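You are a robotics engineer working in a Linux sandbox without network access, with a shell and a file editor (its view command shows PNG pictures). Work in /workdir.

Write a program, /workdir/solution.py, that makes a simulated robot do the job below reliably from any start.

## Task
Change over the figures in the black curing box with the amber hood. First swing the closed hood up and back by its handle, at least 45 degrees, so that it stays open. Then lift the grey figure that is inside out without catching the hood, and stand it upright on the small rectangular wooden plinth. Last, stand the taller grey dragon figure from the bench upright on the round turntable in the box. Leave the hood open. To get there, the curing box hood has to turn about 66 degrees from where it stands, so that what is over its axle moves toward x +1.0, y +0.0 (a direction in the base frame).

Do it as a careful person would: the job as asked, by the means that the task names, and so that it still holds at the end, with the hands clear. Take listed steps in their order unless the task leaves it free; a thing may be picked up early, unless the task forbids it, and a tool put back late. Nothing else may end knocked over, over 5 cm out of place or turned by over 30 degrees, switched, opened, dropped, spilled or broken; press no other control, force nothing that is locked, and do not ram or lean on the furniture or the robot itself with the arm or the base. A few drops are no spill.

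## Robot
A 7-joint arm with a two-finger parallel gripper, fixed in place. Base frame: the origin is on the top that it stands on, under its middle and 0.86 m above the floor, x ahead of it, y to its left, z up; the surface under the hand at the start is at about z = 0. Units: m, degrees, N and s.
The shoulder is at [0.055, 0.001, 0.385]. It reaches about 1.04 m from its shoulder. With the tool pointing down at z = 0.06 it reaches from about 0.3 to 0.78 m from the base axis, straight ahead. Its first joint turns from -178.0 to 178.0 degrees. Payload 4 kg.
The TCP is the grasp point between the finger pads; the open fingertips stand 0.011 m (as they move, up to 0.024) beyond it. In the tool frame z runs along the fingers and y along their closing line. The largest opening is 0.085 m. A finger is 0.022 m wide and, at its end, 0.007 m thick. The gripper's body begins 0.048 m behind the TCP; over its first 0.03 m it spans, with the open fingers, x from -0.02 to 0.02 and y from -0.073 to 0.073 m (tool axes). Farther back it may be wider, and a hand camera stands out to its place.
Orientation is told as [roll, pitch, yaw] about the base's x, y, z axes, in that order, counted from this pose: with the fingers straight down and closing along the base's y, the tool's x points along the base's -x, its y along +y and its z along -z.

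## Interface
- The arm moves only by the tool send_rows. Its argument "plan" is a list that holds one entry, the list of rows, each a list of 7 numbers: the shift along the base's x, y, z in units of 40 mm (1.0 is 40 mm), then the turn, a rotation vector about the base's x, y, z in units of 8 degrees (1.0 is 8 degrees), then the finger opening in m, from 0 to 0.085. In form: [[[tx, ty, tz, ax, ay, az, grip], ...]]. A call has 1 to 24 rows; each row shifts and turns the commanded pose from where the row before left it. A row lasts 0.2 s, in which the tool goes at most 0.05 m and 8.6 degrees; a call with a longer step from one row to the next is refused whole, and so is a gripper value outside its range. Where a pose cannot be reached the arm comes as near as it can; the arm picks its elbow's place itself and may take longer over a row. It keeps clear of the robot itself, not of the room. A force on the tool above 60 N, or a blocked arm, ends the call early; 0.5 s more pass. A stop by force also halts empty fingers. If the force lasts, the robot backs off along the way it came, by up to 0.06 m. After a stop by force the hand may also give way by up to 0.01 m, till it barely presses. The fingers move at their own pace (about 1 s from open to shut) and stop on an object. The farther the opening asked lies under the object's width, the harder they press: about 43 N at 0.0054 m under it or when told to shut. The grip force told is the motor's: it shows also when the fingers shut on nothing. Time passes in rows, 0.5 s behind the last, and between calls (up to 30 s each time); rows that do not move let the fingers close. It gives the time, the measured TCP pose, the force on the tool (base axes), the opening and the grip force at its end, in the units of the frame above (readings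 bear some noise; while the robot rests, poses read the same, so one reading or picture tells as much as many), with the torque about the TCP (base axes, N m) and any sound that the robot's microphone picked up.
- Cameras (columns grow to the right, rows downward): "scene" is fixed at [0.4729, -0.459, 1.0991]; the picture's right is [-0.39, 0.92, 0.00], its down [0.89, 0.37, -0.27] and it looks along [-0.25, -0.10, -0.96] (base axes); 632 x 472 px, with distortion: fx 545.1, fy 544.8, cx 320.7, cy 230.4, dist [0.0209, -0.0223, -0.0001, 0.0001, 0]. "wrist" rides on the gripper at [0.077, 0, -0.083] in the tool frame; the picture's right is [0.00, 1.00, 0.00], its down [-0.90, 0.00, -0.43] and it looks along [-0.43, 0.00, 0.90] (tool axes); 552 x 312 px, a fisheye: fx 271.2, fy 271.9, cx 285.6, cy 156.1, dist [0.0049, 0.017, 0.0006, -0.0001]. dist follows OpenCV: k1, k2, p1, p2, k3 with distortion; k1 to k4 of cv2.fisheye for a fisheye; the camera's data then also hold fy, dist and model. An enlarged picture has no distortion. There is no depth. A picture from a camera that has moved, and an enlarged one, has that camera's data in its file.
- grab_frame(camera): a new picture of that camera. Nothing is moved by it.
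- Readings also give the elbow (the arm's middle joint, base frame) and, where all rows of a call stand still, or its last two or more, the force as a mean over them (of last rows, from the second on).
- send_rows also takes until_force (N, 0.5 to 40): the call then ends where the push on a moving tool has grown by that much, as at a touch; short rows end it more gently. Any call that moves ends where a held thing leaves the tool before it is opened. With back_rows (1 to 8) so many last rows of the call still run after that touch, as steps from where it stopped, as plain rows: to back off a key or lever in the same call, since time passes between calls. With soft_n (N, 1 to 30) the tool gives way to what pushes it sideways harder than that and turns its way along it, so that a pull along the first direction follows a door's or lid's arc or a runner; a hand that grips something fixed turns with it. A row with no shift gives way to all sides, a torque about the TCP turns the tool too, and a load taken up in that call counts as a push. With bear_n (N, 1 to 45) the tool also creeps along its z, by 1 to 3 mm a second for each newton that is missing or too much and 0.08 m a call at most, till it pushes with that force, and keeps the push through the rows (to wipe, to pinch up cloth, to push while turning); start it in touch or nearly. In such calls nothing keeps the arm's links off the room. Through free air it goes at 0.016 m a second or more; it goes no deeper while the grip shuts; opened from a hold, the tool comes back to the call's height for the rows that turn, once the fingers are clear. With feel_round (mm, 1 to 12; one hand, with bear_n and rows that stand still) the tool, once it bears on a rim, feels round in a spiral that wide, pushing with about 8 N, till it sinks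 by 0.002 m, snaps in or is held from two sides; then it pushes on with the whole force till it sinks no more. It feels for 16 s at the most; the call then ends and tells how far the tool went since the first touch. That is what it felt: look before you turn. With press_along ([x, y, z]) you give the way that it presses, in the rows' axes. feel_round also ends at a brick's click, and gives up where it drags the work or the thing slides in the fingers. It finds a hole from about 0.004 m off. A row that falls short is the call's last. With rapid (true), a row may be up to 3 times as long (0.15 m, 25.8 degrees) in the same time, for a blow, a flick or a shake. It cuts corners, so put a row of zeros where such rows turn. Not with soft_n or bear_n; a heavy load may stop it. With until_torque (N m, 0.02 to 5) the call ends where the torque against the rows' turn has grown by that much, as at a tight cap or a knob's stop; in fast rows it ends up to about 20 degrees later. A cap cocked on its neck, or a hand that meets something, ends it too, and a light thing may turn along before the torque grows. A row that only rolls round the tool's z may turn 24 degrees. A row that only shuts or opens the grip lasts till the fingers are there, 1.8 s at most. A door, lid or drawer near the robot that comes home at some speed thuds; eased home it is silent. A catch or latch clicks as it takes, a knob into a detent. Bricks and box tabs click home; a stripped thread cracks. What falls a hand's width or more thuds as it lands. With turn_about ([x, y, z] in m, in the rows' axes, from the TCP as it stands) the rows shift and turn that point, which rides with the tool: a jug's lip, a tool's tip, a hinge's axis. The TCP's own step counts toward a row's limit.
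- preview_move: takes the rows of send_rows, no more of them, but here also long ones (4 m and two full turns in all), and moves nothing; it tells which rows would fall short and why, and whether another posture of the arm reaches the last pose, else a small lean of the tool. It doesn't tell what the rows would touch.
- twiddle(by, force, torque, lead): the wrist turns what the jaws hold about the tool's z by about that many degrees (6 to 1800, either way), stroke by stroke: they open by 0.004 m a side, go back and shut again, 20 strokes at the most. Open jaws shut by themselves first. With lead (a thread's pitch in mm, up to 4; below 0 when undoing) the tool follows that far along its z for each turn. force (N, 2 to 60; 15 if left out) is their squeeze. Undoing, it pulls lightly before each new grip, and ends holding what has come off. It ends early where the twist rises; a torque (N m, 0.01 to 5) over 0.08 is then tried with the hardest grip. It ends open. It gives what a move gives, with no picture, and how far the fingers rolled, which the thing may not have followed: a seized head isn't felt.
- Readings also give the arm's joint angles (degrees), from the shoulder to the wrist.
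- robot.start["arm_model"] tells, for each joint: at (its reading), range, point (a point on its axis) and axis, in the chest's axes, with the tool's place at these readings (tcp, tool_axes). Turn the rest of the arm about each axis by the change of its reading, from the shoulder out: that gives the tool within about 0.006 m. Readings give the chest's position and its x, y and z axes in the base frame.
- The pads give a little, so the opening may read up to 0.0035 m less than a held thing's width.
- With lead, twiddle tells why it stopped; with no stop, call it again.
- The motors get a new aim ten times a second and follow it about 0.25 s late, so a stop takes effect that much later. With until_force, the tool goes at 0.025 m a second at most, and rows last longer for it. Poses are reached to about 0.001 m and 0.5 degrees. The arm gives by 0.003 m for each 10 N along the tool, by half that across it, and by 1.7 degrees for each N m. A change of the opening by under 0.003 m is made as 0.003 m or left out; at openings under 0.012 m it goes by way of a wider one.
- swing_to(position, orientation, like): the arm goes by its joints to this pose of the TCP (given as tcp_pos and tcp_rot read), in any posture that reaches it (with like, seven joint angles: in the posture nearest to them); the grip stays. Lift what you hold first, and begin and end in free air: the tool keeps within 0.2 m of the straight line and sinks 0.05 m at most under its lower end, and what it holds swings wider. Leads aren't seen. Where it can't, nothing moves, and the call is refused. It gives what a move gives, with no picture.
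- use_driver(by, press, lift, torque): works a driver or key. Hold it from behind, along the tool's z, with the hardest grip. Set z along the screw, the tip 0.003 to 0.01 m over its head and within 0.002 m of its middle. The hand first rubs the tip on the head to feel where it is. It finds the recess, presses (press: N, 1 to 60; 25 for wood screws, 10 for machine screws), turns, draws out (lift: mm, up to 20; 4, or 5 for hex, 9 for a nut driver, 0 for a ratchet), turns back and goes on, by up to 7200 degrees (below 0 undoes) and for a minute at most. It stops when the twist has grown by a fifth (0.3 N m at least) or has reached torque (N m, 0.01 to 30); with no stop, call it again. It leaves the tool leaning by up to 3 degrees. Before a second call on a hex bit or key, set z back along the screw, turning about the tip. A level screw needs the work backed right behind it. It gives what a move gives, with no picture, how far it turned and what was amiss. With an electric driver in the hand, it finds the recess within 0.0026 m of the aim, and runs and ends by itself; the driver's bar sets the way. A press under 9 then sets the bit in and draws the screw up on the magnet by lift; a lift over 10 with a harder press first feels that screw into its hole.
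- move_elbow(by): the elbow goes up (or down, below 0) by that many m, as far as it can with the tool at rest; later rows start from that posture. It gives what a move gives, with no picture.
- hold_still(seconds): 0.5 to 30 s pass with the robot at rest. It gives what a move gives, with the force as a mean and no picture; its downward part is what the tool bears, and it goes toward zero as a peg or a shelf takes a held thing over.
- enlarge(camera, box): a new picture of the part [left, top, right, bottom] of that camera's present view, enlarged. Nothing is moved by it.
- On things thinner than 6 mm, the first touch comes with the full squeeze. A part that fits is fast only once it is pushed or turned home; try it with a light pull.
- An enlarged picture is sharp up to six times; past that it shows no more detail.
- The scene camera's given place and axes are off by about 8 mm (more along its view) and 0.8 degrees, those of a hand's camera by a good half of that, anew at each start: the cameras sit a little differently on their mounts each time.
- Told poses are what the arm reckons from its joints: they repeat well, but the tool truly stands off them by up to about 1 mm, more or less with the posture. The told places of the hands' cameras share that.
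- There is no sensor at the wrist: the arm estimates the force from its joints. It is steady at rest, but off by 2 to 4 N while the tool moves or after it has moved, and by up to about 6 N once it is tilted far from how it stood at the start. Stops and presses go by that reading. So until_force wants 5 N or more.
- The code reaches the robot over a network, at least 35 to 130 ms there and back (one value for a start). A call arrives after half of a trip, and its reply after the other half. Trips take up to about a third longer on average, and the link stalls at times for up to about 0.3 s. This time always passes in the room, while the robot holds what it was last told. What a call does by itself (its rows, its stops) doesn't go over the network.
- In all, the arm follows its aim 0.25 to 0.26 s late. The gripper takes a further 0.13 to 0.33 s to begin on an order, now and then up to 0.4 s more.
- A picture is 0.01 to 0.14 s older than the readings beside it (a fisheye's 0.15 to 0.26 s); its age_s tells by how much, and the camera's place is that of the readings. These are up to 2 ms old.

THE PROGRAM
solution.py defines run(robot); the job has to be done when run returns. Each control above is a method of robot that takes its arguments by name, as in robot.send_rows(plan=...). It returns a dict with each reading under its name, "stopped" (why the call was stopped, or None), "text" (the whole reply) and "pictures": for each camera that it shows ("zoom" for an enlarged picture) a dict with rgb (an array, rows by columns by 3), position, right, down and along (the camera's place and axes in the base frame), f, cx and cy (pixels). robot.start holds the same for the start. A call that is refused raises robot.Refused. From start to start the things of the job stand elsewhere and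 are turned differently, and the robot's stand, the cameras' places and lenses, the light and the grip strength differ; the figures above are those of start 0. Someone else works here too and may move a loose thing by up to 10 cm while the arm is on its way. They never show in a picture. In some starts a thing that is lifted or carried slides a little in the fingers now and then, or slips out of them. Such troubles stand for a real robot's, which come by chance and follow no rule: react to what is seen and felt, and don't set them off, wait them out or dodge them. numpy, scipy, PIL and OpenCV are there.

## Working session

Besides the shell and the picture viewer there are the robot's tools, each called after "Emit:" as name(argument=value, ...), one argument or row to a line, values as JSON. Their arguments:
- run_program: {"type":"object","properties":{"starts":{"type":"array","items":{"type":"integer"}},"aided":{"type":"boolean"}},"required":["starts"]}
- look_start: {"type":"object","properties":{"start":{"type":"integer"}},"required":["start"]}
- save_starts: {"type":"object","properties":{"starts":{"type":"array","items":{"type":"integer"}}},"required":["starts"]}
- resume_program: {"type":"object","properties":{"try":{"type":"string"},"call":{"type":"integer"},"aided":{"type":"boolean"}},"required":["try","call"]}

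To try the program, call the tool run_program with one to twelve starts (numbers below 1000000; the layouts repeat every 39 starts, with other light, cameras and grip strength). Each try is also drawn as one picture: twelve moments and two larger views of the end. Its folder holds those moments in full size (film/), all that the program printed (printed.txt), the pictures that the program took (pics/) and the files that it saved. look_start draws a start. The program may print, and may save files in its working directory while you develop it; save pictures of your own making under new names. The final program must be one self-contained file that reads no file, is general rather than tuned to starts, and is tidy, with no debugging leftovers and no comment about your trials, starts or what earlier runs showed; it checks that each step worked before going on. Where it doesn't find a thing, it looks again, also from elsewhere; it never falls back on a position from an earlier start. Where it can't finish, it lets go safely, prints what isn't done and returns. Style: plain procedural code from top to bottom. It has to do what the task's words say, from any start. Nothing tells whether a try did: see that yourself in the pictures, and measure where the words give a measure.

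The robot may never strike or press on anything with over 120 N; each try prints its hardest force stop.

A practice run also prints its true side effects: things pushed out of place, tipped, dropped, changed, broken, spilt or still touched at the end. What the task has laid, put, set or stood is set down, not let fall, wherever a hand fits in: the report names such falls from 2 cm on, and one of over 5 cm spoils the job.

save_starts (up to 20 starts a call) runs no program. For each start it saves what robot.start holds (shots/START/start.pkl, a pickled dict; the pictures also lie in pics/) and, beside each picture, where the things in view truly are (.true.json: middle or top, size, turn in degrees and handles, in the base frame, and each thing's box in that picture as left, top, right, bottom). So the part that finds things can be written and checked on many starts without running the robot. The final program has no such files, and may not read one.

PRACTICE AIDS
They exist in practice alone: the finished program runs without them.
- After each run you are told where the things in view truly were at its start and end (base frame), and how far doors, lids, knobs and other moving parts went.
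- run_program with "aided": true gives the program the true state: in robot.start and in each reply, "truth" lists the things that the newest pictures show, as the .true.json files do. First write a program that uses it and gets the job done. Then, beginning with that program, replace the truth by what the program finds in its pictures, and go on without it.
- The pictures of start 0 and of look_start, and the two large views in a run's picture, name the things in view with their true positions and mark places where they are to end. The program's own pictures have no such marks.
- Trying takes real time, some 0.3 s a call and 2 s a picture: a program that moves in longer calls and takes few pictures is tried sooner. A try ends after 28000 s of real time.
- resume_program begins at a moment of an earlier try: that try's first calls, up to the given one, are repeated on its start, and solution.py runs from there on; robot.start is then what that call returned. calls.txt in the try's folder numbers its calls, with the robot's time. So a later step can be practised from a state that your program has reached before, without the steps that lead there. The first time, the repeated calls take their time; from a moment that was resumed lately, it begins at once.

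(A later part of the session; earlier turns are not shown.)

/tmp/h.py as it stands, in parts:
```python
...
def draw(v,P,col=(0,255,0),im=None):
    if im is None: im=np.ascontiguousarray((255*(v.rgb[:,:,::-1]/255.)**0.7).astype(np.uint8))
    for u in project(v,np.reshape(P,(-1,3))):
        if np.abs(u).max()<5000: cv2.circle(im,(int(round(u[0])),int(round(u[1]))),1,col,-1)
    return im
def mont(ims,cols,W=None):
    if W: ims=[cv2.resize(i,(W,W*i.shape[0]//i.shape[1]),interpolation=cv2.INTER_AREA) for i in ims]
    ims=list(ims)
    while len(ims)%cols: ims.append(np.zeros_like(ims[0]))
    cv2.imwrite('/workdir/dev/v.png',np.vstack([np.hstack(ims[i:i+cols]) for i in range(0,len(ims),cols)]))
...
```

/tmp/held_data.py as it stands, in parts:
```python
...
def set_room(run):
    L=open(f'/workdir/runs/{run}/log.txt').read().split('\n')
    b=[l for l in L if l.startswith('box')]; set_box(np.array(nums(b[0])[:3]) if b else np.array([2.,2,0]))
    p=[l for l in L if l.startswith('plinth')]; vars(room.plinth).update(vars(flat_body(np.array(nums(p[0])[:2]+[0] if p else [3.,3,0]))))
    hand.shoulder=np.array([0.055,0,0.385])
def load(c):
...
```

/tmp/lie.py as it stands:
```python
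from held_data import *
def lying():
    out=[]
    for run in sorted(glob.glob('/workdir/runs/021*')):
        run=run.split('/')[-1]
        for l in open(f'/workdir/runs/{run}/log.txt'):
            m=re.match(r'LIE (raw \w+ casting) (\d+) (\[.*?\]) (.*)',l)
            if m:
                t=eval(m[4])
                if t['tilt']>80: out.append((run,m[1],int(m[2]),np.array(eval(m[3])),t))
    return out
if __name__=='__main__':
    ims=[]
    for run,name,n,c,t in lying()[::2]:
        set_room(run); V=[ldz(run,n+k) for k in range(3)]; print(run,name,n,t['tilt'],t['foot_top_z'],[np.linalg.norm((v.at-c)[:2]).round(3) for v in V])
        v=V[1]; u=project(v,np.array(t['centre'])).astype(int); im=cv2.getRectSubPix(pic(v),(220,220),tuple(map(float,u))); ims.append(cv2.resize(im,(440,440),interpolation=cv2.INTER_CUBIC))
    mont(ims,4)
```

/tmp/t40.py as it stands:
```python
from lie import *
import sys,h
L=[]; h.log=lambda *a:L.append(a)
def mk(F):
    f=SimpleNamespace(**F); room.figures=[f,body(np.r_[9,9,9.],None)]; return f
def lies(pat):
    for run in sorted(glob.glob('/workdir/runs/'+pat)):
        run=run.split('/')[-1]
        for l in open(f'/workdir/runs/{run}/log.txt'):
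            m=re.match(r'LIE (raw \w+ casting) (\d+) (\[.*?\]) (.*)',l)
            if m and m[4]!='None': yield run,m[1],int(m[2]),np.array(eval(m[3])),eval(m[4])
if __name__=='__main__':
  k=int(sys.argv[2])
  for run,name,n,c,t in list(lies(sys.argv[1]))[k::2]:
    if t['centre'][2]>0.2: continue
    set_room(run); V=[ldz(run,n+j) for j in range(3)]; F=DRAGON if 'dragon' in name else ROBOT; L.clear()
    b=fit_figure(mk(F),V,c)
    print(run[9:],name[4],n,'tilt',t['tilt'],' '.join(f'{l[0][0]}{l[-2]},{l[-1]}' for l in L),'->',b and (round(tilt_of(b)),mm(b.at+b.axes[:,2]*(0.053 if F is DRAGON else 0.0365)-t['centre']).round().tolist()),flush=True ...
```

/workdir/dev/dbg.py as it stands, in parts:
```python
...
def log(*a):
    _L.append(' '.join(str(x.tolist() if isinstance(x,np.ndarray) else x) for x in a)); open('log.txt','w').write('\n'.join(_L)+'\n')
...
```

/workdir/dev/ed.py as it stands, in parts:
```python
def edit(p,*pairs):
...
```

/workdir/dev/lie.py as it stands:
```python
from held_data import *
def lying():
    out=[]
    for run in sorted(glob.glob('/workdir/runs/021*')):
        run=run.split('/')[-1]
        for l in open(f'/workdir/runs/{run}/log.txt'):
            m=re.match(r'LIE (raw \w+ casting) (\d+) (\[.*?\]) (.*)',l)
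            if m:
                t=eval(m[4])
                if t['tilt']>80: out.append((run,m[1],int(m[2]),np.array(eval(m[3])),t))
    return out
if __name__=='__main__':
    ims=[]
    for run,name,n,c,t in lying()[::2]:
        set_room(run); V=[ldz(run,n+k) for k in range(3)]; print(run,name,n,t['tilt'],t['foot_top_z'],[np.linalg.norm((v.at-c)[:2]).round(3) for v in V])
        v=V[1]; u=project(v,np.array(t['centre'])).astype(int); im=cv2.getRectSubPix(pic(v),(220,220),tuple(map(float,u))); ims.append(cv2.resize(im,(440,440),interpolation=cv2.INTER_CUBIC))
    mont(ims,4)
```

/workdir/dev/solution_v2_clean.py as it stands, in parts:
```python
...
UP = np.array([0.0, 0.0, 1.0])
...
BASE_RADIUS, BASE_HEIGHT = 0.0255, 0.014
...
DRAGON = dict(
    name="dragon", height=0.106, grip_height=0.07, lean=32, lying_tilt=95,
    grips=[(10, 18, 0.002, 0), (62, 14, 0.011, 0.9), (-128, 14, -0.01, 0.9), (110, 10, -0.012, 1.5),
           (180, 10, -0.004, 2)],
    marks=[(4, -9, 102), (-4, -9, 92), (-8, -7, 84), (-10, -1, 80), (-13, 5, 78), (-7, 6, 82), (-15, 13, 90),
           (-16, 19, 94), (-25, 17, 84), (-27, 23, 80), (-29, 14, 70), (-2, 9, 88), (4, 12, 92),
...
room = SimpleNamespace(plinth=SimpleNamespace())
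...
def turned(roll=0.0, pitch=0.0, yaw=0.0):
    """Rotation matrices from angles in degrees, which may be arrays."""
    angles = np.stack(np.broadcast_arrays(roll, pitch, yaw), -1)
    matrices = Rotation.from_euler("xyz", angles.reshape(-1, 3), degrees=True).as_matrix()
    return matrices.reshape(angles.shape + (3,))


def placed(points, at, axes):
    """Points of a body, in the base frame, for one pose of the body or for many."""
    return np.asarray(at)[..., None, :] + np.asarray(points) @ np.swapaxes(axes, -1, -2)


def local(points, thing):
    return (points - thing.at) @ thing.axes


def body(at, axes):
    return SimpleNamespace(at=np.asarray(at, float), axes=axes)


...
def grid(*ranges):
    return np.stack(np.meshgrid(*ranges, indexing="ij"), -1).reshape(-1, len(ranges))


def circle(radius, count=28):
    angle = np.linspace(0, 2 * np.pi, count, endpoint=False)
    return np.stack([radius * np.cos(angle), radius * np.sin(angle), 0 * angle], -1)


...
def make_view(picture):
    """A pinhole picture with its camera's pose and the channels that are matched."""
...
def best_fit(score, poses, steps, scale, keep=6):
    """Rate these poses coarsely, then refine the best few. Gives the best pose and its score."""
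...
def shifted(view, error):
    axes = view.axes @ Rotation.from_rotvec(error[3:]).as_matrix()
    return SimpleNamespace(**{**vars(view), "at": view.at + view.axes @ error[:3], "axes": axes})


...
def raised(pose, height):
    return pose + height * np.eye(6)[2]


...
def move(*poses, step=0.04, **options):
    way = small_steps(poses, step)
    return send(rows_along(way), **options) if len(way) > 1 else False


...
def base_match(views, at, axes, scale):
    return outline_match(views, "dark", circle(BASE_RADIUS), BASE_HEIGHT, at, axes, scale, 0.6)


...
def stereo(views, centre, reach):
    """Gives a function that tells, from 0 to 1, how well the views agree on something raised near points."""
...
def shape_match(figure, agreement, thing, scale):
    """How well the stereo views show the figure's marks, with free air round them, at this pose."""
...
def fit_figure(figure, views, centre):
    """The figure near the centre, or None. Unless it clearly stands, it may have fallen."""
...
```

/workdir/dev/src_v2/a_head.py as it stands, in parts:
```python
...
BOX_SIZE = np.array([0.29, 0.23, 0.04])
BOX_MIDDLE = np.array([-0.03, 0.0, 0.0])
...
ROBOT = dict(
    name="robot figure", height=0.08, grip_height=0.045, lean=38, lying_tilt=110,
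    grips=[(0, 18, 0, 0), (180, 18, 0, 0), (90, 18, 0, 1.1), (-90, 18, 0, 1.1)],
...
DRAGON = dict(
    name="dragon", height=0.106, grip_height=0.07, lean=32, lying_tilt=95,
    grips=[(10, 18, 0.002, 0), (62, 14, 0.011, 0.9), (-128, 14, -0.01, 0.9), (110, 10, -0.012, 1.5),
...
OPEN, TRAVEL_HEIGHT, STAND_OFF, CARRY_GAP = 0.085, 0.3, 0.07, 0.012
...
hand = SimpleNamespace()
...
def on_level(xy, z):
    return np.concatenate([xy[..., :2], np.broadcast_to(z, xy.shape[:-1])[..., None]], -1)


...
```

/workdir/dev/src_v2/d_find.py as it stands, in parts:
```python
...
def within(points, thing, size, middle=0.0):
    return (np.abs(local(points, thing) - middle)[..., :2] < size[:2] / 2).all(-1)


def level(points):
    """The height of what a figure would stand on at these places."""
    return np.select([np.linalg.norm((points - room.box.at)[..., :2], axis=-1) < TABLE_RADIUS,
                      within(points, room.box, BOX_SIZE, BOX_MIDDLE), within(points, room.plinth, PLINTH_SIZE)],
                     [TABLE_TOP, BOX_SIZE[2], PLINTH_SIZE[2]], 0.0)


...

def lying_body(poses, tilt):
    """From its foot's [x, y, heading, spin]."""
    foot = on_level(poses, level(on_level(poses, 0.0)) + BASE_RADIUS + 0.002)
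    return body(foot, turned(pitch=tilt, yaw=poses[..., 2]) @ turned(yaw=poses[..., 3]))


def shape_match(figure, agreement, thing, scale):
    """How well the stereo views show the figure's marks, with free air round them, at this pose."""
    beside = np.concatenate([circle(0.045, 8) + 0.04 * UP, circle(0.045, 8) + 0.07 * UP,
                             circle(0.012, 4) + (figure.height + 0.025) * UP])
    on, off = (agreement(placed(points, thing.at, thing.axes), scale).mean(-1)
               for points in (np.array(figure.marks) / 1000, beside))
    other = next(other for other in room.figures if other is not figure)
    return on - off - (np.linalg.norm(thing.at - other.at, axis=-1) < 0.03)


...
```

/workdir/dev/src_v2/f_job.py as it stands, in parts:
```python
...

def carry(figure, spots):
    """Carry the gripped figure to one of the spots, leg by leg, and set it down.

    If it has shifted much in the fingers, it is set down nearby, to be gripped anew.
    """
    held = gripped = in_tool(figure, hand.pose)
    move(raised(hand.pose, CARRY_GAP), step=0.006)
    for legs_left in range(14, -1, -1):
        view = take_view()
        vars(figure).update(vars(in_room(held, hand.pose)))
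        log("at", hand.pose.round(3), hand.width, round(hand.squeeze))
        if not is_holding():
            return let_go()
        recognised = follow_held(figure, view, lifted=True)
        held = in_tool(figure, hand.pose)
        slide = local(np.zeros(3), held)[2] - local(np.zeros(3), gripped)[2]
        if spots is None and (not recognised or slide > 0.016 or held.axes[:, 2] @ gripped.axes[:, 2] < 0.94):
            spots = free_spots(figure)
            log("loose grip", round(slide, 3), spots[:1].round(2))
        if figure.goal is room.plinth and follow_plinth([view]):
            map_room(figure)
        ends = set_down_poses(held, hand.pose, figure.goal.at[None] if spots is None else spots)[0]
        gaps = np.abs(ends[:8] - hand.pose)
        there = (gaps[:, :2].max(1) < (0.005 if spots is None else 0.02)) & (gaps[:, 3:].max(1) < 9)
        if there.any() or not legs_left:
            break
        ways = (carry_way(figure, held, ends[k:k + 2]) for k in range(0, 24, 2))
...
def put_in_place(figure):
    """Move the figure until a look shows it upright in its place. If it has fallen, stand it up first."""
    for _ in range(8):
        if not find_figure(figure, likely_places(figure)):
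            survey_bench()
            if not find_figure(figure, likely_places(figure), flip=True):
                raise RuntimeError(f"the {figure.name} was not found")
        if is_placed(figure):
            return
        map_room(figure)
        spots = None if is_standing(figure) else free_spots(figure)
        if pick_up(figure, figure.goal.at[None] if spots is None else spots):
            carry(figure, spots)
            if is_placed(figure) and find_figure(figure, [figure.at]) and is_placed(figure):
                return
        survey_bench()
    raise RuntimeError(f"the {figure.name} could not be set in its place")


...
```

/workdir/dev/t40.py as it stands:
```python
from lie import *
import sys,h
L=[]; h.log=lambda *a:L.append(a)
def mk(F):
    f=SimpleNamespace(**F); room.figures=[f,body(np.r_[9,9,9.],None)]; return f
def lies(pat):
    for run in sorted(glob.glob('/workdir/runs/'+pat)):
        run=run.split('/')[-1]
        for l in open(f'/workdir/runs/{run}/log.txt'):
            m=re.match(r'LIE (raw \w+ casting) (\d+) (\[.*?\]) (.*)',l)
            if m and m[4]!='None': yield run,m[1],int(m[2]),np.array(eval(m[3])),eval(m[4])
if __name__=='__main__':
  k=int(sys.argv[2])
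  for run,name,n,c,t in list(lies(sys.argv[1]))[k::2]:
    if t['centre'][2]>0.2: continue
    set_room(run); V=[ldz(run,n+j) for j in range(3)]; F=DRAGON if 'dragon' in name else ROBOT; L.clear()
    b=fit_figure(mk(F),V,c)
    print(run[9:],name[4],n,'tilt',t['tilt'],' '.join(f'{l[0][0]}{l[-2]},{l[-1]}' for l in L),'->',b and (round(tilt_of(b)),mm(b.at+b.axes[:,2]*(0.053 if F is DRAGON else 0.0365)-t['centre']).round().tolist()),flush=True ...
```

```bash
cd /workdir && cat runs/041_start2041/pics/171_zoom.json; echo; cat dev/strip.py; ls runs/041_start2041/pics | grep png | tr '\n' ' ' | cut -c1-1500; grep -c enlarge runs/041_start2041/calls.txt; grep enlarge runs/041_start2041/calls.txt | awk '{printf "%s ",$1}'
```

```text
{"position": [-0.0641, -0.5573, 0.1174], "right": [-0.4297, 0.903, -0.0044], "down": [0.483, 0.234, 0.8438], "along": [0.763, 0.3604, -0.5366], "f": 375.6, "cx": 277.1, "cy": 276.0, "age_s": 0.233}
import sys,glob,json,cv2,numpy as np
rows=[]
for r in sys.argv[1:]:
    fs=sorted(glob.glob(f'/workdir/runs/{r}/pics/*zoom*.png'))
    low=[f for f in fs if json.load(open(f[:-4]+'.json'))['position'][2]<0.27]
    ims=[cv2.resize((255*(cv2.imread(f)/255.)**0.65).astype(np.uint8),(125,125),interpolation=cv2.INTER_AREA) for f in low]
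    for im,f in zip(ims,low): cv2.putText(im,f.split('/')[-1][:3],(2,12),0,0.4,(0,0,255))
    while len(ims)%12: ims.append(np.zeros_like(ims[0]))
    rows+=[np.hstack(ims[i:i+12]) for i in range(0,len(ims),12)]+[np.full((6,1500,3),255,np.uint8)]
cv2.imwrite('/workdir/dev/v.png',np.vstack(rows))
000_scene.png 000_wrist.png 001_zoom.png 004_zoom.png 008_zoom.png 011_zoom.png 015_zoom.png 019_zoom.png 023_zoom.png 026_zoom.png 041_zoom.png 044_zoom.png 048_zoom.png 051_zoom.png 055_zoom.png 060_zoom.png 063_zoom.png 067_zoom.png 071_zoom.png 074_zoom.png 077_zoom.png 084_zoom.png 088_zoom.png 091_zoom.png 095_zoom.png 100_zoom.png 105_zoom.png 110_zoom.png 117_zoom.png 121_zoom.png 124_zoom.png 128_zoom.png 131_zoom.png 134_zoom.png 138_zoom.png 141_zoom.png 144_zoom.png 148_zoom.png 155_zoom.png 158_zoom.png 162_zoom.png 165_zoom.png 171_zoom.png 175_zoom.png 180_zoom.png 184_zoom.png 189_zoom.png 196_zoom.png 199_zoom.png 202_zoom.png 205_zoom.png 209_zoom.png 212_zoom.png 215_zoom.png 218_zoom.png 221_zoom.png 225_zoom.png 228_zoom.png 231_zoom.png 234_zoom.png 237_zoom.png 241_zoom.png 244_zoom.png 247_zoom.png 250_zoom.png 253_zoom.png 257_zoom.png 260_zoom.png 263_zoom.png 266_zoom.png 269_zoom.png 273_zoom.png 276_zoom.png 279_zoom.png 282_zoom.png 286_zoom.png 289_zoom.png 292_zoom.png 295_zoom.png 298_zoom.png 301_zoom.png 305_zoom.png 308_zoom.png 311_zoom.png 314_zoom.png 317_zoom.png 320_zoom.png 324_zoom.png 327_zoom.png 330_zoom.png 333_zoom.png 336_zoom.png 339_zoom.png 343_zoom.png 346_zoom.png 349_zoom.png 352_zoom.png 355_zoom.png 358_zoom.png 362_zoom.png 365_zoom.png 368_zoom.png 371_zoom.png 374_zoom.png 377_zoom.png 380_zoom.png 385_zoom.png 388_zoom.png 391_zoom.png 394_zoom.png 397_zoom.png 400_zoom.png 403_zoom.png 407_zoom.png 410_zoom.png 413
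155
1 4 7 10 13 16 19 22 33 36 39 42 45 49 52 55 58 61 64 69 72 75 78 82 86 90 96 99 102 105 108 111 114 117 120 123 129 132 135 138 143 147 151 155 159 165 168 171 174 177 180 183 186 189 192 195 198 201 204 207 210 213 216 219 222 225 228 231 234 237 240 243 246 249 252 255 258 261 264 267 270 273 276 279 282 285 288 291 294 297 300 303 306 309 312 315 318 321 324 327 330 333 336 339 343 346 349 352 355 358 361 364 367 370 373 376 379 382 385 388 391 394 397 400 403 406 409 412 415 418 421 424 427 430 433 436 439 442 445 448 451 454 457 460 463 466 469 472 475 478 481 484 487 490 493 
```

```bash
cd /workdir && cat > dev/slides.py <<'EOF'
# per carry: widths and true height of the figure under the hand, from the logging runs
import glob,re,sys
for f in sorted(glob.glob('/workdir/runs/0[2-4]*/log.txt')):
    run=f.split('/')[-2]
    if run<'022': continue
    L=open(f).read().split('\n'); out=[]; cur=None
    for i,l in enumerate(L):
        if l.startswith('pregrip'):
            cur=[l.split()[1][0]]; out.append(cur); ev=False
        elif cur is not None and l.startswith('closed'): cur.append('w%.0f'%(1000*float(l.split()[1])))
        elif cur is not None and l.startswith('at '):
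            v=[float(x) for x in re.findall(r'-?\d+\.?\d*(?:e-?\d+)?',l)]
            m=re.search(r't (\d+\.\d+)',L[i-1])
            cur.append('| x%.2f w%.0f'%(v[0],1000*v[6]))
        elif cur is not None and l.startswith('  change') and len(cur)>2:
            v=eval(l[9:]); 
            if max(abs(x) for x in v[:3])>4 or max(abs(x) for x in v[3:5])>8: cur.append('!'+str([int(x) for x in v]).replace(' ',''))
        elif cur is not None and l.startswith('loose'): cur.append('!LOOSE')
    for c in out:
        s=' '.join(c)
        ws=[int(x) for x in re.findall(r'w(\d+)',s)]
        if '!' in s or (ws and max(ws)-min(ws)>3): print(run[:3]+run[9:],s)
EOF
python3 dev/slides.py | cut -c1-260
```

```text
02334 d w50 | x0.24 w50 ![-4,-3,-6,-2,3,0] | x0.22 w50 | x0.23 w50 | x0.40 w50 | x0.46 w50
0250 r w16 | x0.47 w16 | x0.30 w16 ![7,-2,-5,-1,-4,6] | x0.15 w16 | x0.01 w16
02512 d w49 | x0.28 w49 | x0.38 w48 ![6,4,-1,3,-3,-1] | x0.46 w48
0252 r w16 | x0.46 w16 | x0.31 w16 ![1,4,-11,9,5,5] | x0.19 w16 | x0.07 w16
0253 r w16 | x0.48 w16 | x0.33 w16 ![-1,-1,-5,-2,2,2] | x0.29 w16 | x0.18 w16 ![0,-3,-7,-6,5,5]
0253 d w49 | x0.13 w48 ![1,1,-12,0,1,1] | x0.17 w8 ![-28,1,-12,-1,5,3] !LOOSE
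02645 r w16 | x0.47 w16 ![-1,0,-5,0,1,0] | x0.30 w16 | x0.14 w16 | x0.05 w16
02645 d w30 | x0.26 w30 | x0.21 w30 | x0.22 w30 | x0.29 w30 ![1,2,-5,4,-1,0] | x0.47 w30
02646 r w16 | x0.48 w16 | x0.32 w16 | x0.17 w16 | x0.12 w16 | x0.03 w16 ![1,0,-5,0,1,0]
02646 d w50 | x0.20 w50 | x0.21 w46 ![-5,-4,-16,5,3,0] !LOOSE
02647 r w16 | x0.44 w16 | x0.30 w16 ![5,0,-2,4,-2,0] | x0.14 w16 | x0.02 w16
02656 r w24 | x0.43 w16 ![7,-5,-8,-5,-1,3] | x0.29 w16 | x0.21 w16
02765 r w16 | x0.46 w16 | x0.31 w16 ![14,-3,-3,2,-11,-3] | x0.29 w16 | x0.18 w16
02765 d w30 | x-0.01 w30 ![-2,6,1,4,0,1] | x0.01 w29 | x0.04 w29 | x0.08 w29 | x0.13 w28 | x0.28 w28 | x0.45 w28
02767 r w16 | x0.46 w16 | x0.30 w16 ![6,1,-3,3,-2,1] | x0.17 w16 | x0.07 w16
02869 r w24 | x0.47 w24 | x0.32 w16 ![14,-15,-16,-8,-18,11] !LOOSE | x0.34 w16
02879 r w16 | x0.46 w16 | x0.30 w16 | x0.17 w16 ![7,1,-2,3,-7,1] | x0.06 w16 | x0.06 w16
02883 r w62 | x0.47 w62 | x0.32 w57 ![-6,4,-13,3,0,2] | x0.24 w0
02883 d w48 | x0.14 w48 | x0.15 w48 | x0.17 w48 | x0.18 w39 ![0,14,-4,7,-2,0] | x0.19 w6 ![13,-32,-4,-16,-8,-9] !LOOSE | x0.20 w5
02883 d w33 | x0.23 w32 ![-1,1,-12,3,-3,3] | x0.21 w32 | x0.23 w31 | x0.38 w31 | x0.46 w31
031321 d w39 | x0.25 w18 ![-10,8,6,4,5,3] | x0.24 w18 | x0.40 w18 | x0.46 w18
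031325 r w16 | x0.46 w16 | x0.30 w16 ![6,1,-1,4,-7,-3] | x0.16 w16 | x0.10 w16
031346 d w49 | x0.14 w49 | x0.15 w49 ![-2,0,-9,1,1,0] | x0.18 w12 ![21,-51,8,-27,-13,12] !LOOSE | x0.17 w12 ![3,-8,0,2,-1,0]
031346 d w49 | x0.18 w49 | x0.22 w48 ![1,-6,-23,-6,1,5] !LOOSE
0321019 r w62 | x0.47 w62 | x0.36 w16 ![1,11,3,15,4,6] | x0.29 w16 ![-6,5,14,9,0,-2] !LOOSE | x0.35 w17 ![-4,4,5,8,1,1]
0321019 r w16 | x0.35 w16 | x0.29 w16 ![15,-7,-11,-7,-16,-2] | x0.21 w16 !LOOSE
0321019 r w16 | x0.20 w16 | x0.11 w16 ![12,-9,-8,-12,-12,4] | x0.11 w16
0321019 d w48 | x0.14 w36 ![3,-15,-10,-5,0,3] | x0.14 w0
0321019 d w18 | x0.15 w18 | x0.12 w6 ![-19,-16,-12,-1,10,-2] | x0.09 w6 | x0.05 w6 | x0.12 w6 | x0.20 w6 | x0.36 w5 ![-5,0,1,-3,3,0] | x0.44 w5 ![5,-1,-1,-1,-3,-1]
0321021 r w25 | x0.48 w16 | x0.31 w16 | x0.16 w16 | x0.11 w16 | x0.03 w16 | x0.03 w16
0321026 r w62 | x0.44 w62 | x0.30 w62 ![6,-1,-2,3,-6,-2] | x0.21 w62
0321026 d w48 | x0.28 w48 | x0.31 w0
0321026 d w26 | x0.32 w26 | x0.38 w26 | x0.45 w0
0321027 r w16 | x0.46 w16 | x0.31 w16 | x0.16 w16 ![-11,6,-6,7,11,4] | x0.10 w16
03413 r w16 | x0.46 w16 | x0.30 w16 ![5,2,-1,7,-6,-2] | x0.16 w16 ![-5,1,4,-4,1,-2] | x0.10 w16
03416 d w30 | x0.08 w30 | x0.08 w30 | x0.11 w30 | x0.19 w7 ![41,10,-5,6,-23,-1] !LOOSE | x0.20 w7
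0349 d w40 | x0.25 w28 ![6,0,-9,-5,0,-4] | x0.23 w28 | x0.37 w28 | x0.46 w28
0375 r w22 | x0.42 w21 ![0,-5,-4,-5,-1,2] | x0.24 w16 ![4,-54,-2,-42,3,-1] !LOOSE | x0.23 w16 ![12,15,-2,7,-7,-2]
0422041 d w30 | x0.04 w30 | x0.03 w31 ![0,0,-10,0,1,0] | x0.14 w31 | x0.22 w31 | x0.38 w31 | x0.46 w31
```

```bash
cd /workdir/dev && cat > t42.py <<'EOF'
from t40 import *
import json
ERR=pickle.load(open('/workdir/runs/042_start2041/z030.pkl','rb'))['err']
def ldc(n,run='041_start2041'):
    j=json.load(open(f'/workdir/runs/{run}/pics/{n:03d}_zoom.json')); j['rgb']=cv2.imread(f'/workdir/runs/{run}/pics/{n:03d}_zoom.png')[:,:,::-1]
    v0=make_view(j); r=pickle.load(open('/workdir/runs/042_start2041/z030.pkl','rb'))
    return shifted(v0,ERR)
if __name__=='__main__':
    set_room('042_start2041')
    ims=[pic(ldc(n),0.6) for n in (165,171,175,180,184,189,196,199,202,212,215,218)]
    mont(ims,4,380)
EOF
python3 t42.py
```

```text
(no output)
```

View /workdir/dev/v.png

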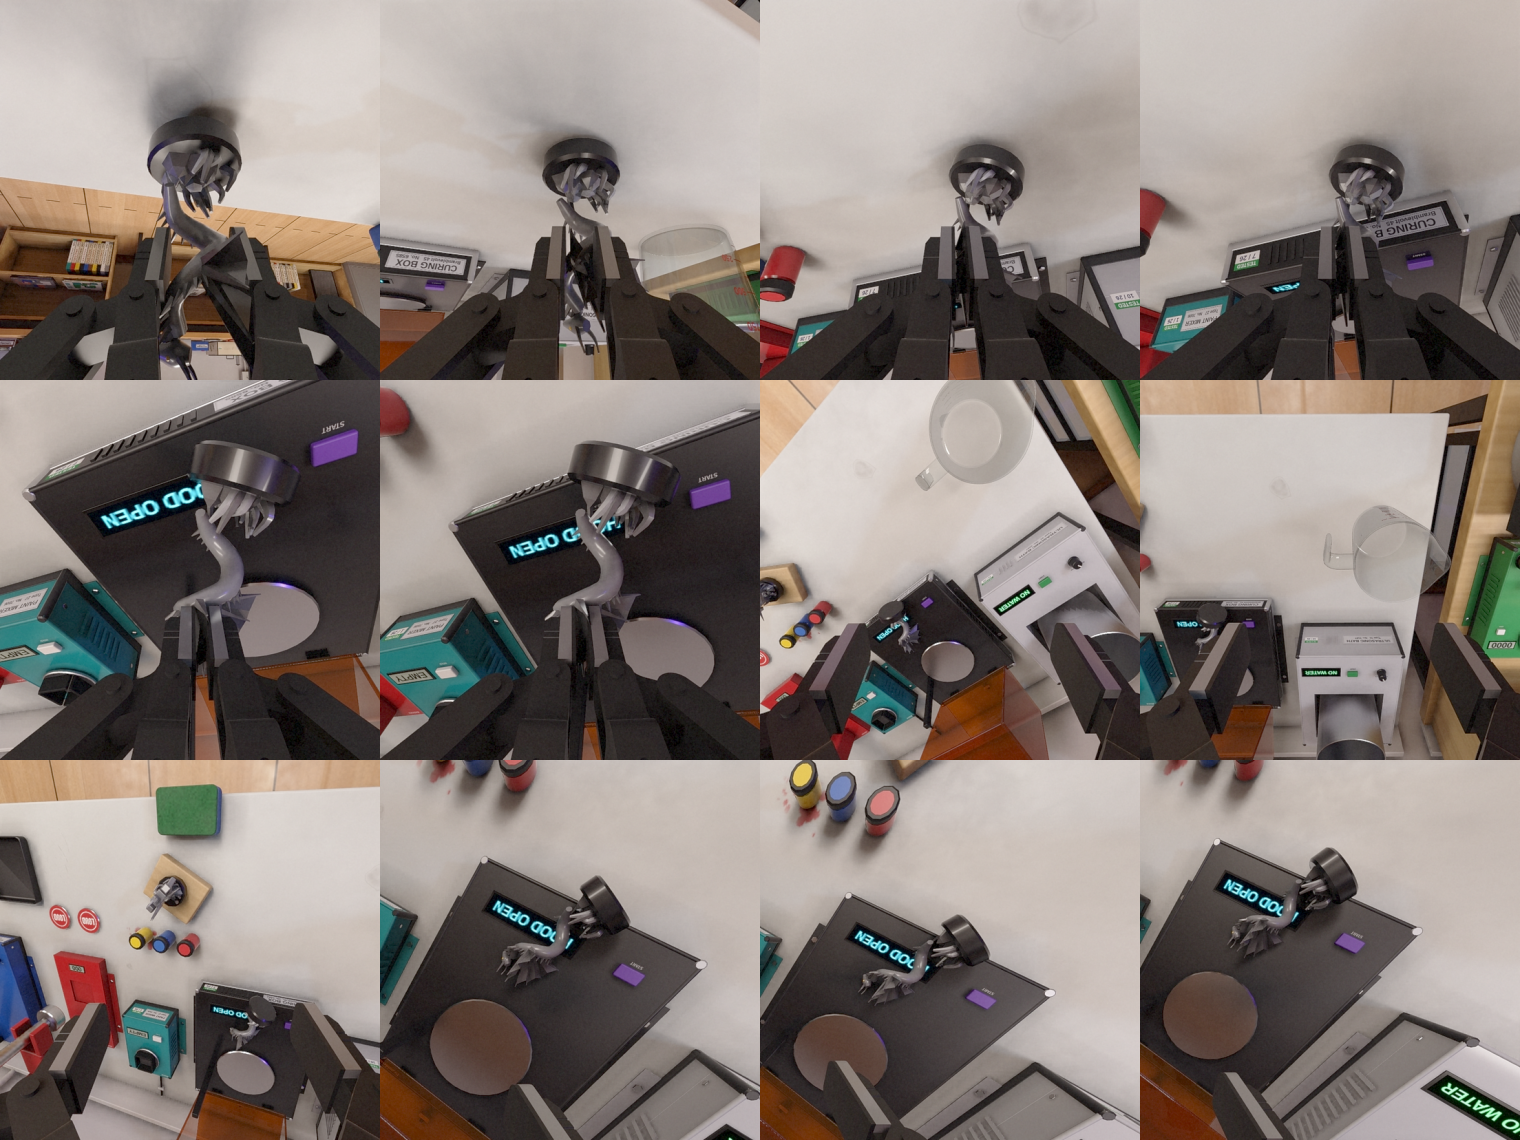

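```bash
cd /workdir/dev && cat > t43.py <<'EOF'
from t42 import *
set_room('042_start2041'); print(room.box.at, room.box_yaw)
V=[ldc(n) for n in (212,215,218)]
f=mk(DRAGON); c=np.array([0.32,-0.644,0.04])
ag=stereo(V,c,0.125)
L.clear(); print(fit_figure(f,V,c),L)
# brute force with free height, near the true place
def lb(p): return body(p[...,:3],turned(pitch=p[...,5],yaw=p[...,3])@turned(yaw=p[...,4]))
def foot(p,s): t=lb(p); return base_match(V,t.at,t.axes,s)
def sc(p,s): return shape_match(f,ag,lb(p),s)+2*foot(p,s)
P=grid(np.arange(0.255,0.3,0.005),np.arange(-0.66,-0.6,0.005),np.arange(0.045,0.08,0.005),np.arange(-60,30,10),np.arange(0,360,30),[95.])
p,r=best_fit(sc,P,[0.005,0.005,0.005,10,30,10],0.003)
print(p.round(3),r,foot(p,0.0012),local(p[:3],room.box))
t=lb(p); ims=[]
for v in V:
    im=draw(v,placed(np.array(f.marks)/1000,t.at,t.axes)); draw(v,placed(np.r_[circle(BASE_RADIUS),circle(BASE_RADIUS)+BASE_HEIGHT*UP],t.at,t.axes),(0,0,255),im); ims.append(im)
mont(ims,3)
EOF
python3 t43.py
```

```text
[ 0.467 -0.641  0.   ] -0.23
None [('fit', 'dragon', array([  0.284,  -0.623, 194.55 ]), np.float32(0.54), np.float64(0.72)), ('lying', 'dragon', array([ 2.93e-01, -6.00e-01,  3.15e+02,  2.91e+01]), np.float64(0.69), np.float64(0.19))]
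[ 2.77e-01 -6.22e-01  6.90e-02 -2.70e+01  3.60e+01  9.30e+01] 2.0479706550421817 0.687048567430883 [-0.18967535  0.01838874  0.06875   ]
```

View /workdir/dev/v.png

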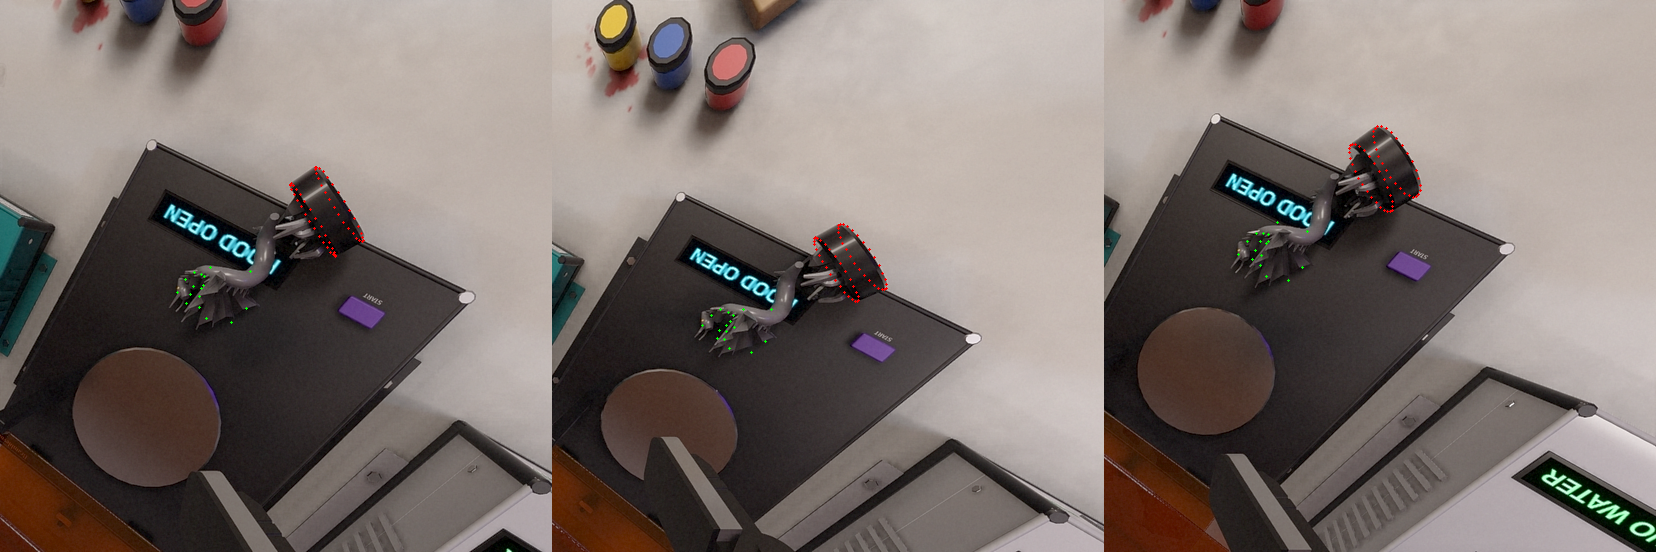

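```bash
cd /workdir/dev && (python3 t40.py '0[23][145]*' 0 > /tmp/a0.txt & python3 t40.py '0[23][145]*' 1 > /tmp/a1.txt; wait) ; cat /tmp/a0.txt /tmp/a1.txt | sort | cut -c1-120; cat ed.py
```

```text
10 d 44 tilt 0 f0.0,0.11 l-0.01,0.29 -> None
10 d 47 tilt 0 f-0.0,0.41 l-0.01,0.5 -> None
10 r 27 tilt 111 f0.33000001311302185,0.65 l0.37,0.55 -> (110, [-2.0, -0.0, -2.0])
10 r 30 tilt 111 f0.33000001311302185,0.64 l0.37,0.61 -> (110, [-1.0, -0.0, -2.0])
11 d 46 tilt 93 f0.14000000059604645,0.42 l0.54,0.59 -> (95, [1.0, -1.0, -1.0])
11 d 49 tilt 93 f0.11999999731779099,0.4 l0.59,0.58 -> (95, [0.0, -0.0, -1.0])
11 r 26 tilt 107 f0.6100000143051147,1.09 l0.41,0.59 -> (110, [0.0, 0.0, -3.0])
11 r 29 tilt 107 f0.4099999964237213,0.95 l0.31,0.54 -> (110, [-0.0, 0.0, -3.0])
13 d 43 tilt 97 f0.0,0.22 l0.03,0.75 -> None
13 d 46 tilt 97 f0.14000000059604645,0.45 l0.67,0.56 -> (95, [-1.0, -2.0, 2.0])
13 d 54 tilt 14 f0.5400000214576721,1.03 l0.43,0.25 -> (13, [-0.0, -0.0, -0.0])
13 d 55 tilt 0 f0.5600000023841858,0.92 l0.45,0.18 -> (0, [-2.0, -3.0, 0.0])
13 d 57 tilt 14 f0.550000011920929,0.99 l0.41,0.27 -> (13, [-0.0, -0.0, -1.0])
13 d 58 tilt 0 f0.5400000214576721,0.82 l0.44,0.19 -> (0, [-2.0, -2.0, 0.0])
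13 d 61 tilt 0 f0.6399999856948853,1.0 l0.27,0.28 -> (0, [-2.0, -2.0, 0.0])
13 r 26 tilt 111 f0.4000000059604645,0.74 l0.42,0.51 -> (110, [-2.0, -0.0, -2.0])
13 r 29 tilt 111 f0.4000000059604645,0.76 l0.36,0.56 -> (110, [-2.0, 0.0, -2.0])
16 d 55 tilt 0 f0.5899999737739563,0.91 l0.35,0.31 -> (9, [3.0, -0.0, 3.0])
16 d 58 tilt 0 f0.6000000238418579,0.95 l0.42,0.28 -> (0, [0.0, -1.0, 0.0])
16 d 61 tilt 0 f0.6100000143051147,0.9 l0.42,0.22 -> (0, [-1.0, -1.0, 0.0])
16 d 68 tilt 0 f0.6299999952316284,1.02 l0.39,0.27 -> (0, [-1.0, 1.0, -0.0])
16 d 71 tilt 0 f0.5299999713897705,0.9 l0.45,0.18 -> (0, [-1.0, -0.0, 0.0])
16 r 27 tilt 0 f0.8100000023841858,1.39 -> (0, [-4.0, 5.0, 0.0])
16 r 30 tilt 0 f0.7599999904632568,1.37 -> (0, [-3.0, 1.0, 0.0])
22 d 86 tilt 94 f0.14000000059604645,0.38 l0.58,0.61 -> (95, [-2.0, 4.0, -0.0])
22 d 89 tilt 94 f0.18000000715255737,0.43 l0.52,0.54 -> (95, [1.0, 2.0, -0.0])
22 r 27 tilt 0 f0.800000011920929,1.32 -> (0, [-1.0, 1.0, 0.0])
22 r 30 tilt 0 f0.7699999809265137,1.35 -> (0, [-1.0, 2.0, 0.0])
34 d 45 tilt 97 f0.12999999523162842,0.42 l0.65,0.66 -> (95, [1.0, -1.0, 2.0])
34 d 48 tilt 97 f0.14000000059604645,0.43 l0.67,0.67 -> (95, [0.0, -0.0, 2.0])
34 d 70 tilt 0 f0.5600000023841858,0.98 l0.44,0.2 -> (0, [-1.0, 1.0, 0.0])
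34 d 73 tilt 0 f0.5299999713897705,0.94 l0.52,0.14 -> (0, [-0.0, 2.0, 0.0])
34 r 23 tilt 0 f0.7699999809265137,1.17 -> (0, [-0.0, 1.0, -0.0])
34 r 23 tilt 17 f0.6700000166893005,1.07 l0.33,0.15 -> (16, [-1.0, -1.0, -1.0])
34 r 26 tilt 0 f0.7699999809265137,1.16 -> (0, [0.0, 1.0, -0.0])
34 r 26 tilt 17 f0.7300000190734863,1.14 l0.22,0.19 -> (17, [-1.0, 1.0, -1.0])
34 r 27 tilt 111 f0.3700000047683716,0.75 l0.48,0.55 -> (110, [-0.0, 1.0, -2.0])
34 r 29 tilt 17 f0.8199999928474426,1.15 -> (16, [-0.0, -1.0, -1.0])
34 r 30 tilt 111 f0.28999999165534973,0.74 l0.49,0.48 -> (110, [-0.0, -0.0, -2.0])
36 d 59 tilt 0 f0.6000000238418579,0.9 l0.41,0.32 -> (0, [4.0, 4.0, 0.0])
36 d 59 tilt 127 f0.27000001072883606,0.44 l0.34,0.22 -> None
36 d 62 tilt 0 f0.6200000047683716,0.91 l0.41,0.22 -> (0, [0.0, 2.0, 0.0])
36 d 62 tilt 127 f0.46000000834465027,0.46 l0.26,0.4 -> None
36 d 65 tilt 0 f0.6000000238418579,0.88 l0.46,0.23 -> (0, [1.0, 3.0, 0.0])
5 r 23 tilt 0 f0.20999999344348907,0.39 l0.3,0.24 -> None
5 r 23 tilt 111 f0.25,0.44 l0.33,0.3 -> None
5 r 26 tilt 0 f0.7799999713897705,1.07 l0.4,0.2 -> (0, [-2.0, 2.0, -2.0])
5 r 26 tilt 111 f0.3799999952316284,0.8 l0.54,0.51 -> (110, [-2.0, 0.0, -2.0])
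5 r 29 tilt 111 f0.33000001311302185,0.77 l0.52,0.53 -> (110, [-1.0, 2.0, -2.0])
9 d 66 tilt 16 f0.6399999856948853,0.98 l0.36,0.22 -> (14, [2.0, 0.0, -0.0])
9 d 69 tilt 16 f0.699999988079071,0.99 l0.5,0.25 -> (14, [3.0, -0.0, -0.0])
9 r 23 tilt 10 f0.7400000095367432,1.15 -> (9, [3.0, 0.0, -1.0])
9 r 23 tilt 16 f0.7699999809265137,1.18 -> (14, [1.0, 1.0, -0.0])
9 r 26 tilt 10 f0.7400000095367432,1.13 l0.41,0.27 -> (9, [2.0, 1.0, -1.0])
9 r 26 tilt 16 f0.7300000190734863,1.14 l0.41,0.26 -> (15, [3.0, 2.0, -0.0])
9 r 29 tilt 10 f0.800000011920929,1.15 -> (9, [3.0, 0.0, -1.0])
def edit(p,*pairs):
    p='/workdir/src/'+p; s=open(p).read()
    for a,b in pairs:
        if isinstance(a,tuple):
            i=s.index(a[0]); j=s.index(a[1],i) if a[1] else len(s); s=s[:i]+b+s[j:]
        else:
            assert s.count(a)==1,(p,a,s.count(a)); s=s.replace(a,b)
    open(p,'w').write(s)
```

```bash
cd /workdir/dev && cp -r ../src src_v2b && python3 - <<'EOF'
from ed import edit
edit('d_find.py',
 (('def lying_body','def shape_match'),'''def lying_body(poses, tilt):
    """From its foot's [x, y, heading, spin]. The foot may stick out over the edge of the box."""
    foot, axes = on_level(poses, 0.0), turned(pitch=tilt, yaw=poses[..., 2]) @ turned(yaw=poses[..., 3])
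    on_box = within(foot + 0.025 * axes[..., 2], room.box, BOX_SIZE, BOX_MIDDLE)
    return body(on_level(foot, np.maximum(level(foot), on_box * BOX_SIZE[2]) + BASE_RADIUS + 0.002), axes)


'''))
edit('a_head.py',
 ('lean=38, lying_tilt=110,','lean=38, lying_tilt=110, safe_slide=0.016,'),
 ('lean=32, lying_tilt=95,','lean=32, lying_tilt=95, safe_slide=0.007,'))
edit('f_job.py',
 ('''def carry(figure, spots):''','''def is_loose(figure, held, gripped):
    """Whether the figure has slid or swung too far since it was gripped, or hangs by a thin part."""
    slide = local(np.zeros(3), held)[2] - local(np.zeros(3), gripped)[2]
    log("slide", round(slide, 3))
    return slide > figure.safe_slide or held.axes[:, 2] @ gripped.axes[:, 2] < 0.94 or hand.width < 0.013


def carry(figure, spots):'''),
 ('''    move(raised(hand.pose, CARRY_GAP), step=0.006)
''','''    move(raised(hand.pose, CARRY_GAP), step=0.006)
    width = hand.width
'''),
 ('''        slide = local(np.zeros(3), held)[2] - local(np.zeros(3), gripped)[2]
        if spots is None and (not recognised or slide > 0.016 or held.axes[:, 2] @ gripped.axes[:, 2] < 0.94):
''','''        if spots is None and (not recognised or hand.width < width - 0.004 or is_loose(figure, held, gripped)):
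'''),
 ('log("loose grip", round(slide, 3), spots[:1].round(2))','log("loose grip", spots[:1].round(2))'),
 ('    for _ in range(8):\n','    for _ in range(10):\n'))
EOF
python3 t43.py; cd .. && sh dev/mk.sh dev/g3.py
```

```text
[ 0.467 -0.641  0.   ] -0.23
namespace(at=array([ 0.27685, -0.6215 ,  0.0675 ]), axes=array([[ 0.21759365,  0.39291534,  0.89345987],
       [ 0.59437773,  0.67274199, -0.44060565],
       [-0.77418869,  0.62692564, -0.08715574]])) [('fit', 'dragon', array([  0.284,  -0.623, 194.55 ]), np.float32(0.54), np.float64(0.72)), ('lying', 'dragon', array([ 2.7700e-01, -6.2100e-01,  3.3375e+02,  3.9000e+01]), np.float64(0.64), np.float64(0.67))]
[ 2.77e-01 -6.22e-01  6.90e-02 -2.70e+01  3.60e+01  9.30e+01] 2.0479706550421817 0.687048567430883 [-0.18967535  0.01838874  0.06875   ]
1287 solution.py
```

Emit:
resume_program(
  try="041_start2041",
  call=165,
  aided=true,
)

```text
start 2041: the program ran to its end; ended at 429 s after 162 calls; force stops 0; side effects: none; picture: runs/043_start2041/film.png
truly, at the start (base frame, m): curing box hood middle [0.464, -0.64, 0.125], turned to -0.0 degrees (shut 0.0, open 85.0); statue plinth middle [0.1, -0.795, 0.013], turned -122.0 degrees; raw dragon casting middle [0.039, -0.508, 0.053], turned -153.0 degrees; resin casting manual middle [0.533, -0.014, 0.455], turned -90.0 degrees; turntable manual middle [0.54, 0.004, 0.455], turned -90.0 degrees; drum tuning manual middle [0.537, 0.022, 0.455], turned -90.0 degrees; patch wiring manual middle [0.542, 0.04, 0.455], turned -90.0 degrees; room acoustics manual middle [0.532, 0.058, 0.455], turned -90.0 degrees; bright paint pot middle [0.652, -0.492, 0.583], turned -67.0 degrees; ultrasonic bath time knob middle [0.39, -0.31,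 0.109], turned to 0.0 degrees (shut 0.0, open 60.0); mic placement manual middle [0.532, 0.076, 0.455], turned -90.0 degrees; ultrasonic bath start button middle [0.392, -0.365, 0.103], slid to -0.0 (shut 0.0, open 0.002); bright paint pot middle [0.652, -0.535, 0.583], turned -80.0 degrees; valve data manual middle [0.541, 0.094, 0.455], turned -90.0 degrees; tape deck manual middle [0.537, 0.112, 0.455], turned -90.0 degrees
truly, at the end (base frame, m): curing box hood middle [0.601, -0.64, 0.159], turned to 70.0 degrees (shut 0.0, open 85.0); raw robot casting middle [0.098, -0.796, 0.061], turned -41.0 degrees; statue plinth middle [0.1, -0.795, 0.013], turned -122.0 degrees; raw dragon casting middle [0.467, -0.638, 0.101], turned -5.0 degrees; curing box turntable top top [0.465, -0.64, 0.048], turned -86.0 degrees; curing box turntable middle [0.465, -0.64, 0.045], turned to -3.6 degrees (shut 0.0, open 360.0); paint mixer shake button middle [0.415, -0.83, 0.063], slid to -0.0 (shut 0.0, open 0.002); paint mixer spinning cup middle [0.485, -0.86, 0.069], turned to 0.0 degrees (shut 0.0, open 360.0); curing box start button middle [0.32, -0.57, 0.043], slid to -0.0 (shut 0.0, open 0.002); bright paint pot middle [0.652, -0.664, 0.583], turned -69.0 degrees; bright paint pot middle [0.652, -0.621, 0.583], turned -106.0 degrees; bright paint pot middle [0.652, -0.578, 0.583], turned -93.0 degrees; bright paint pot middle [0.652, -0.535, 0.583], turned -80.0 degrees; cleaning tank middle [0.52, -0.37, 0.118], turned 0.0 degrees; badge press lever middle [0.348, -1.05, 0.331], turned to -0.0 degrees (shut 0.0, open 35.0); bright paint pot middle [0.199, -0.77, 0.023], turned 0.0 degrees
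truly, parts that move: curing box hood turns from 0 (shut) to 85 (open) degrees: -0 at the start, -0 to 72.2 on the way, 70 at the end; ultrasonic bath time knob turns from 0 (shut) to 60 (open) degrees: 0 at the start, 0 to 0 on the way, 0 at the end; ultrasonic bath start button slides from 0 (shut) to 2 (open) mm: -0 at the start, -0 to -0 on the way, -0 at the end; curing box start button slides from 0 (shut) to 2 (open) mm: -0 at the start, -0 to -0 on the way, -0 at the end; pickup winder wire spool turns from 0 (shut) to 360 (open) degrees: 0 at the start, 0 to 0 on the way, 0 at the end; paint mixer shake button slides from 0 (shut) to 2 (open) mm: -0 at the start, -0 to -0 on the way, -0 at the end; paint mixer spinning cup turns from 0 (shut) to 360 (open) degrees: 0 at the start, 0 to 0 on the way, 0 at the end; badge press lever turns from 0 (shut) to 35 (open) degrees: -0 at the start, -0 to -0 on the way, -0 at the end
```

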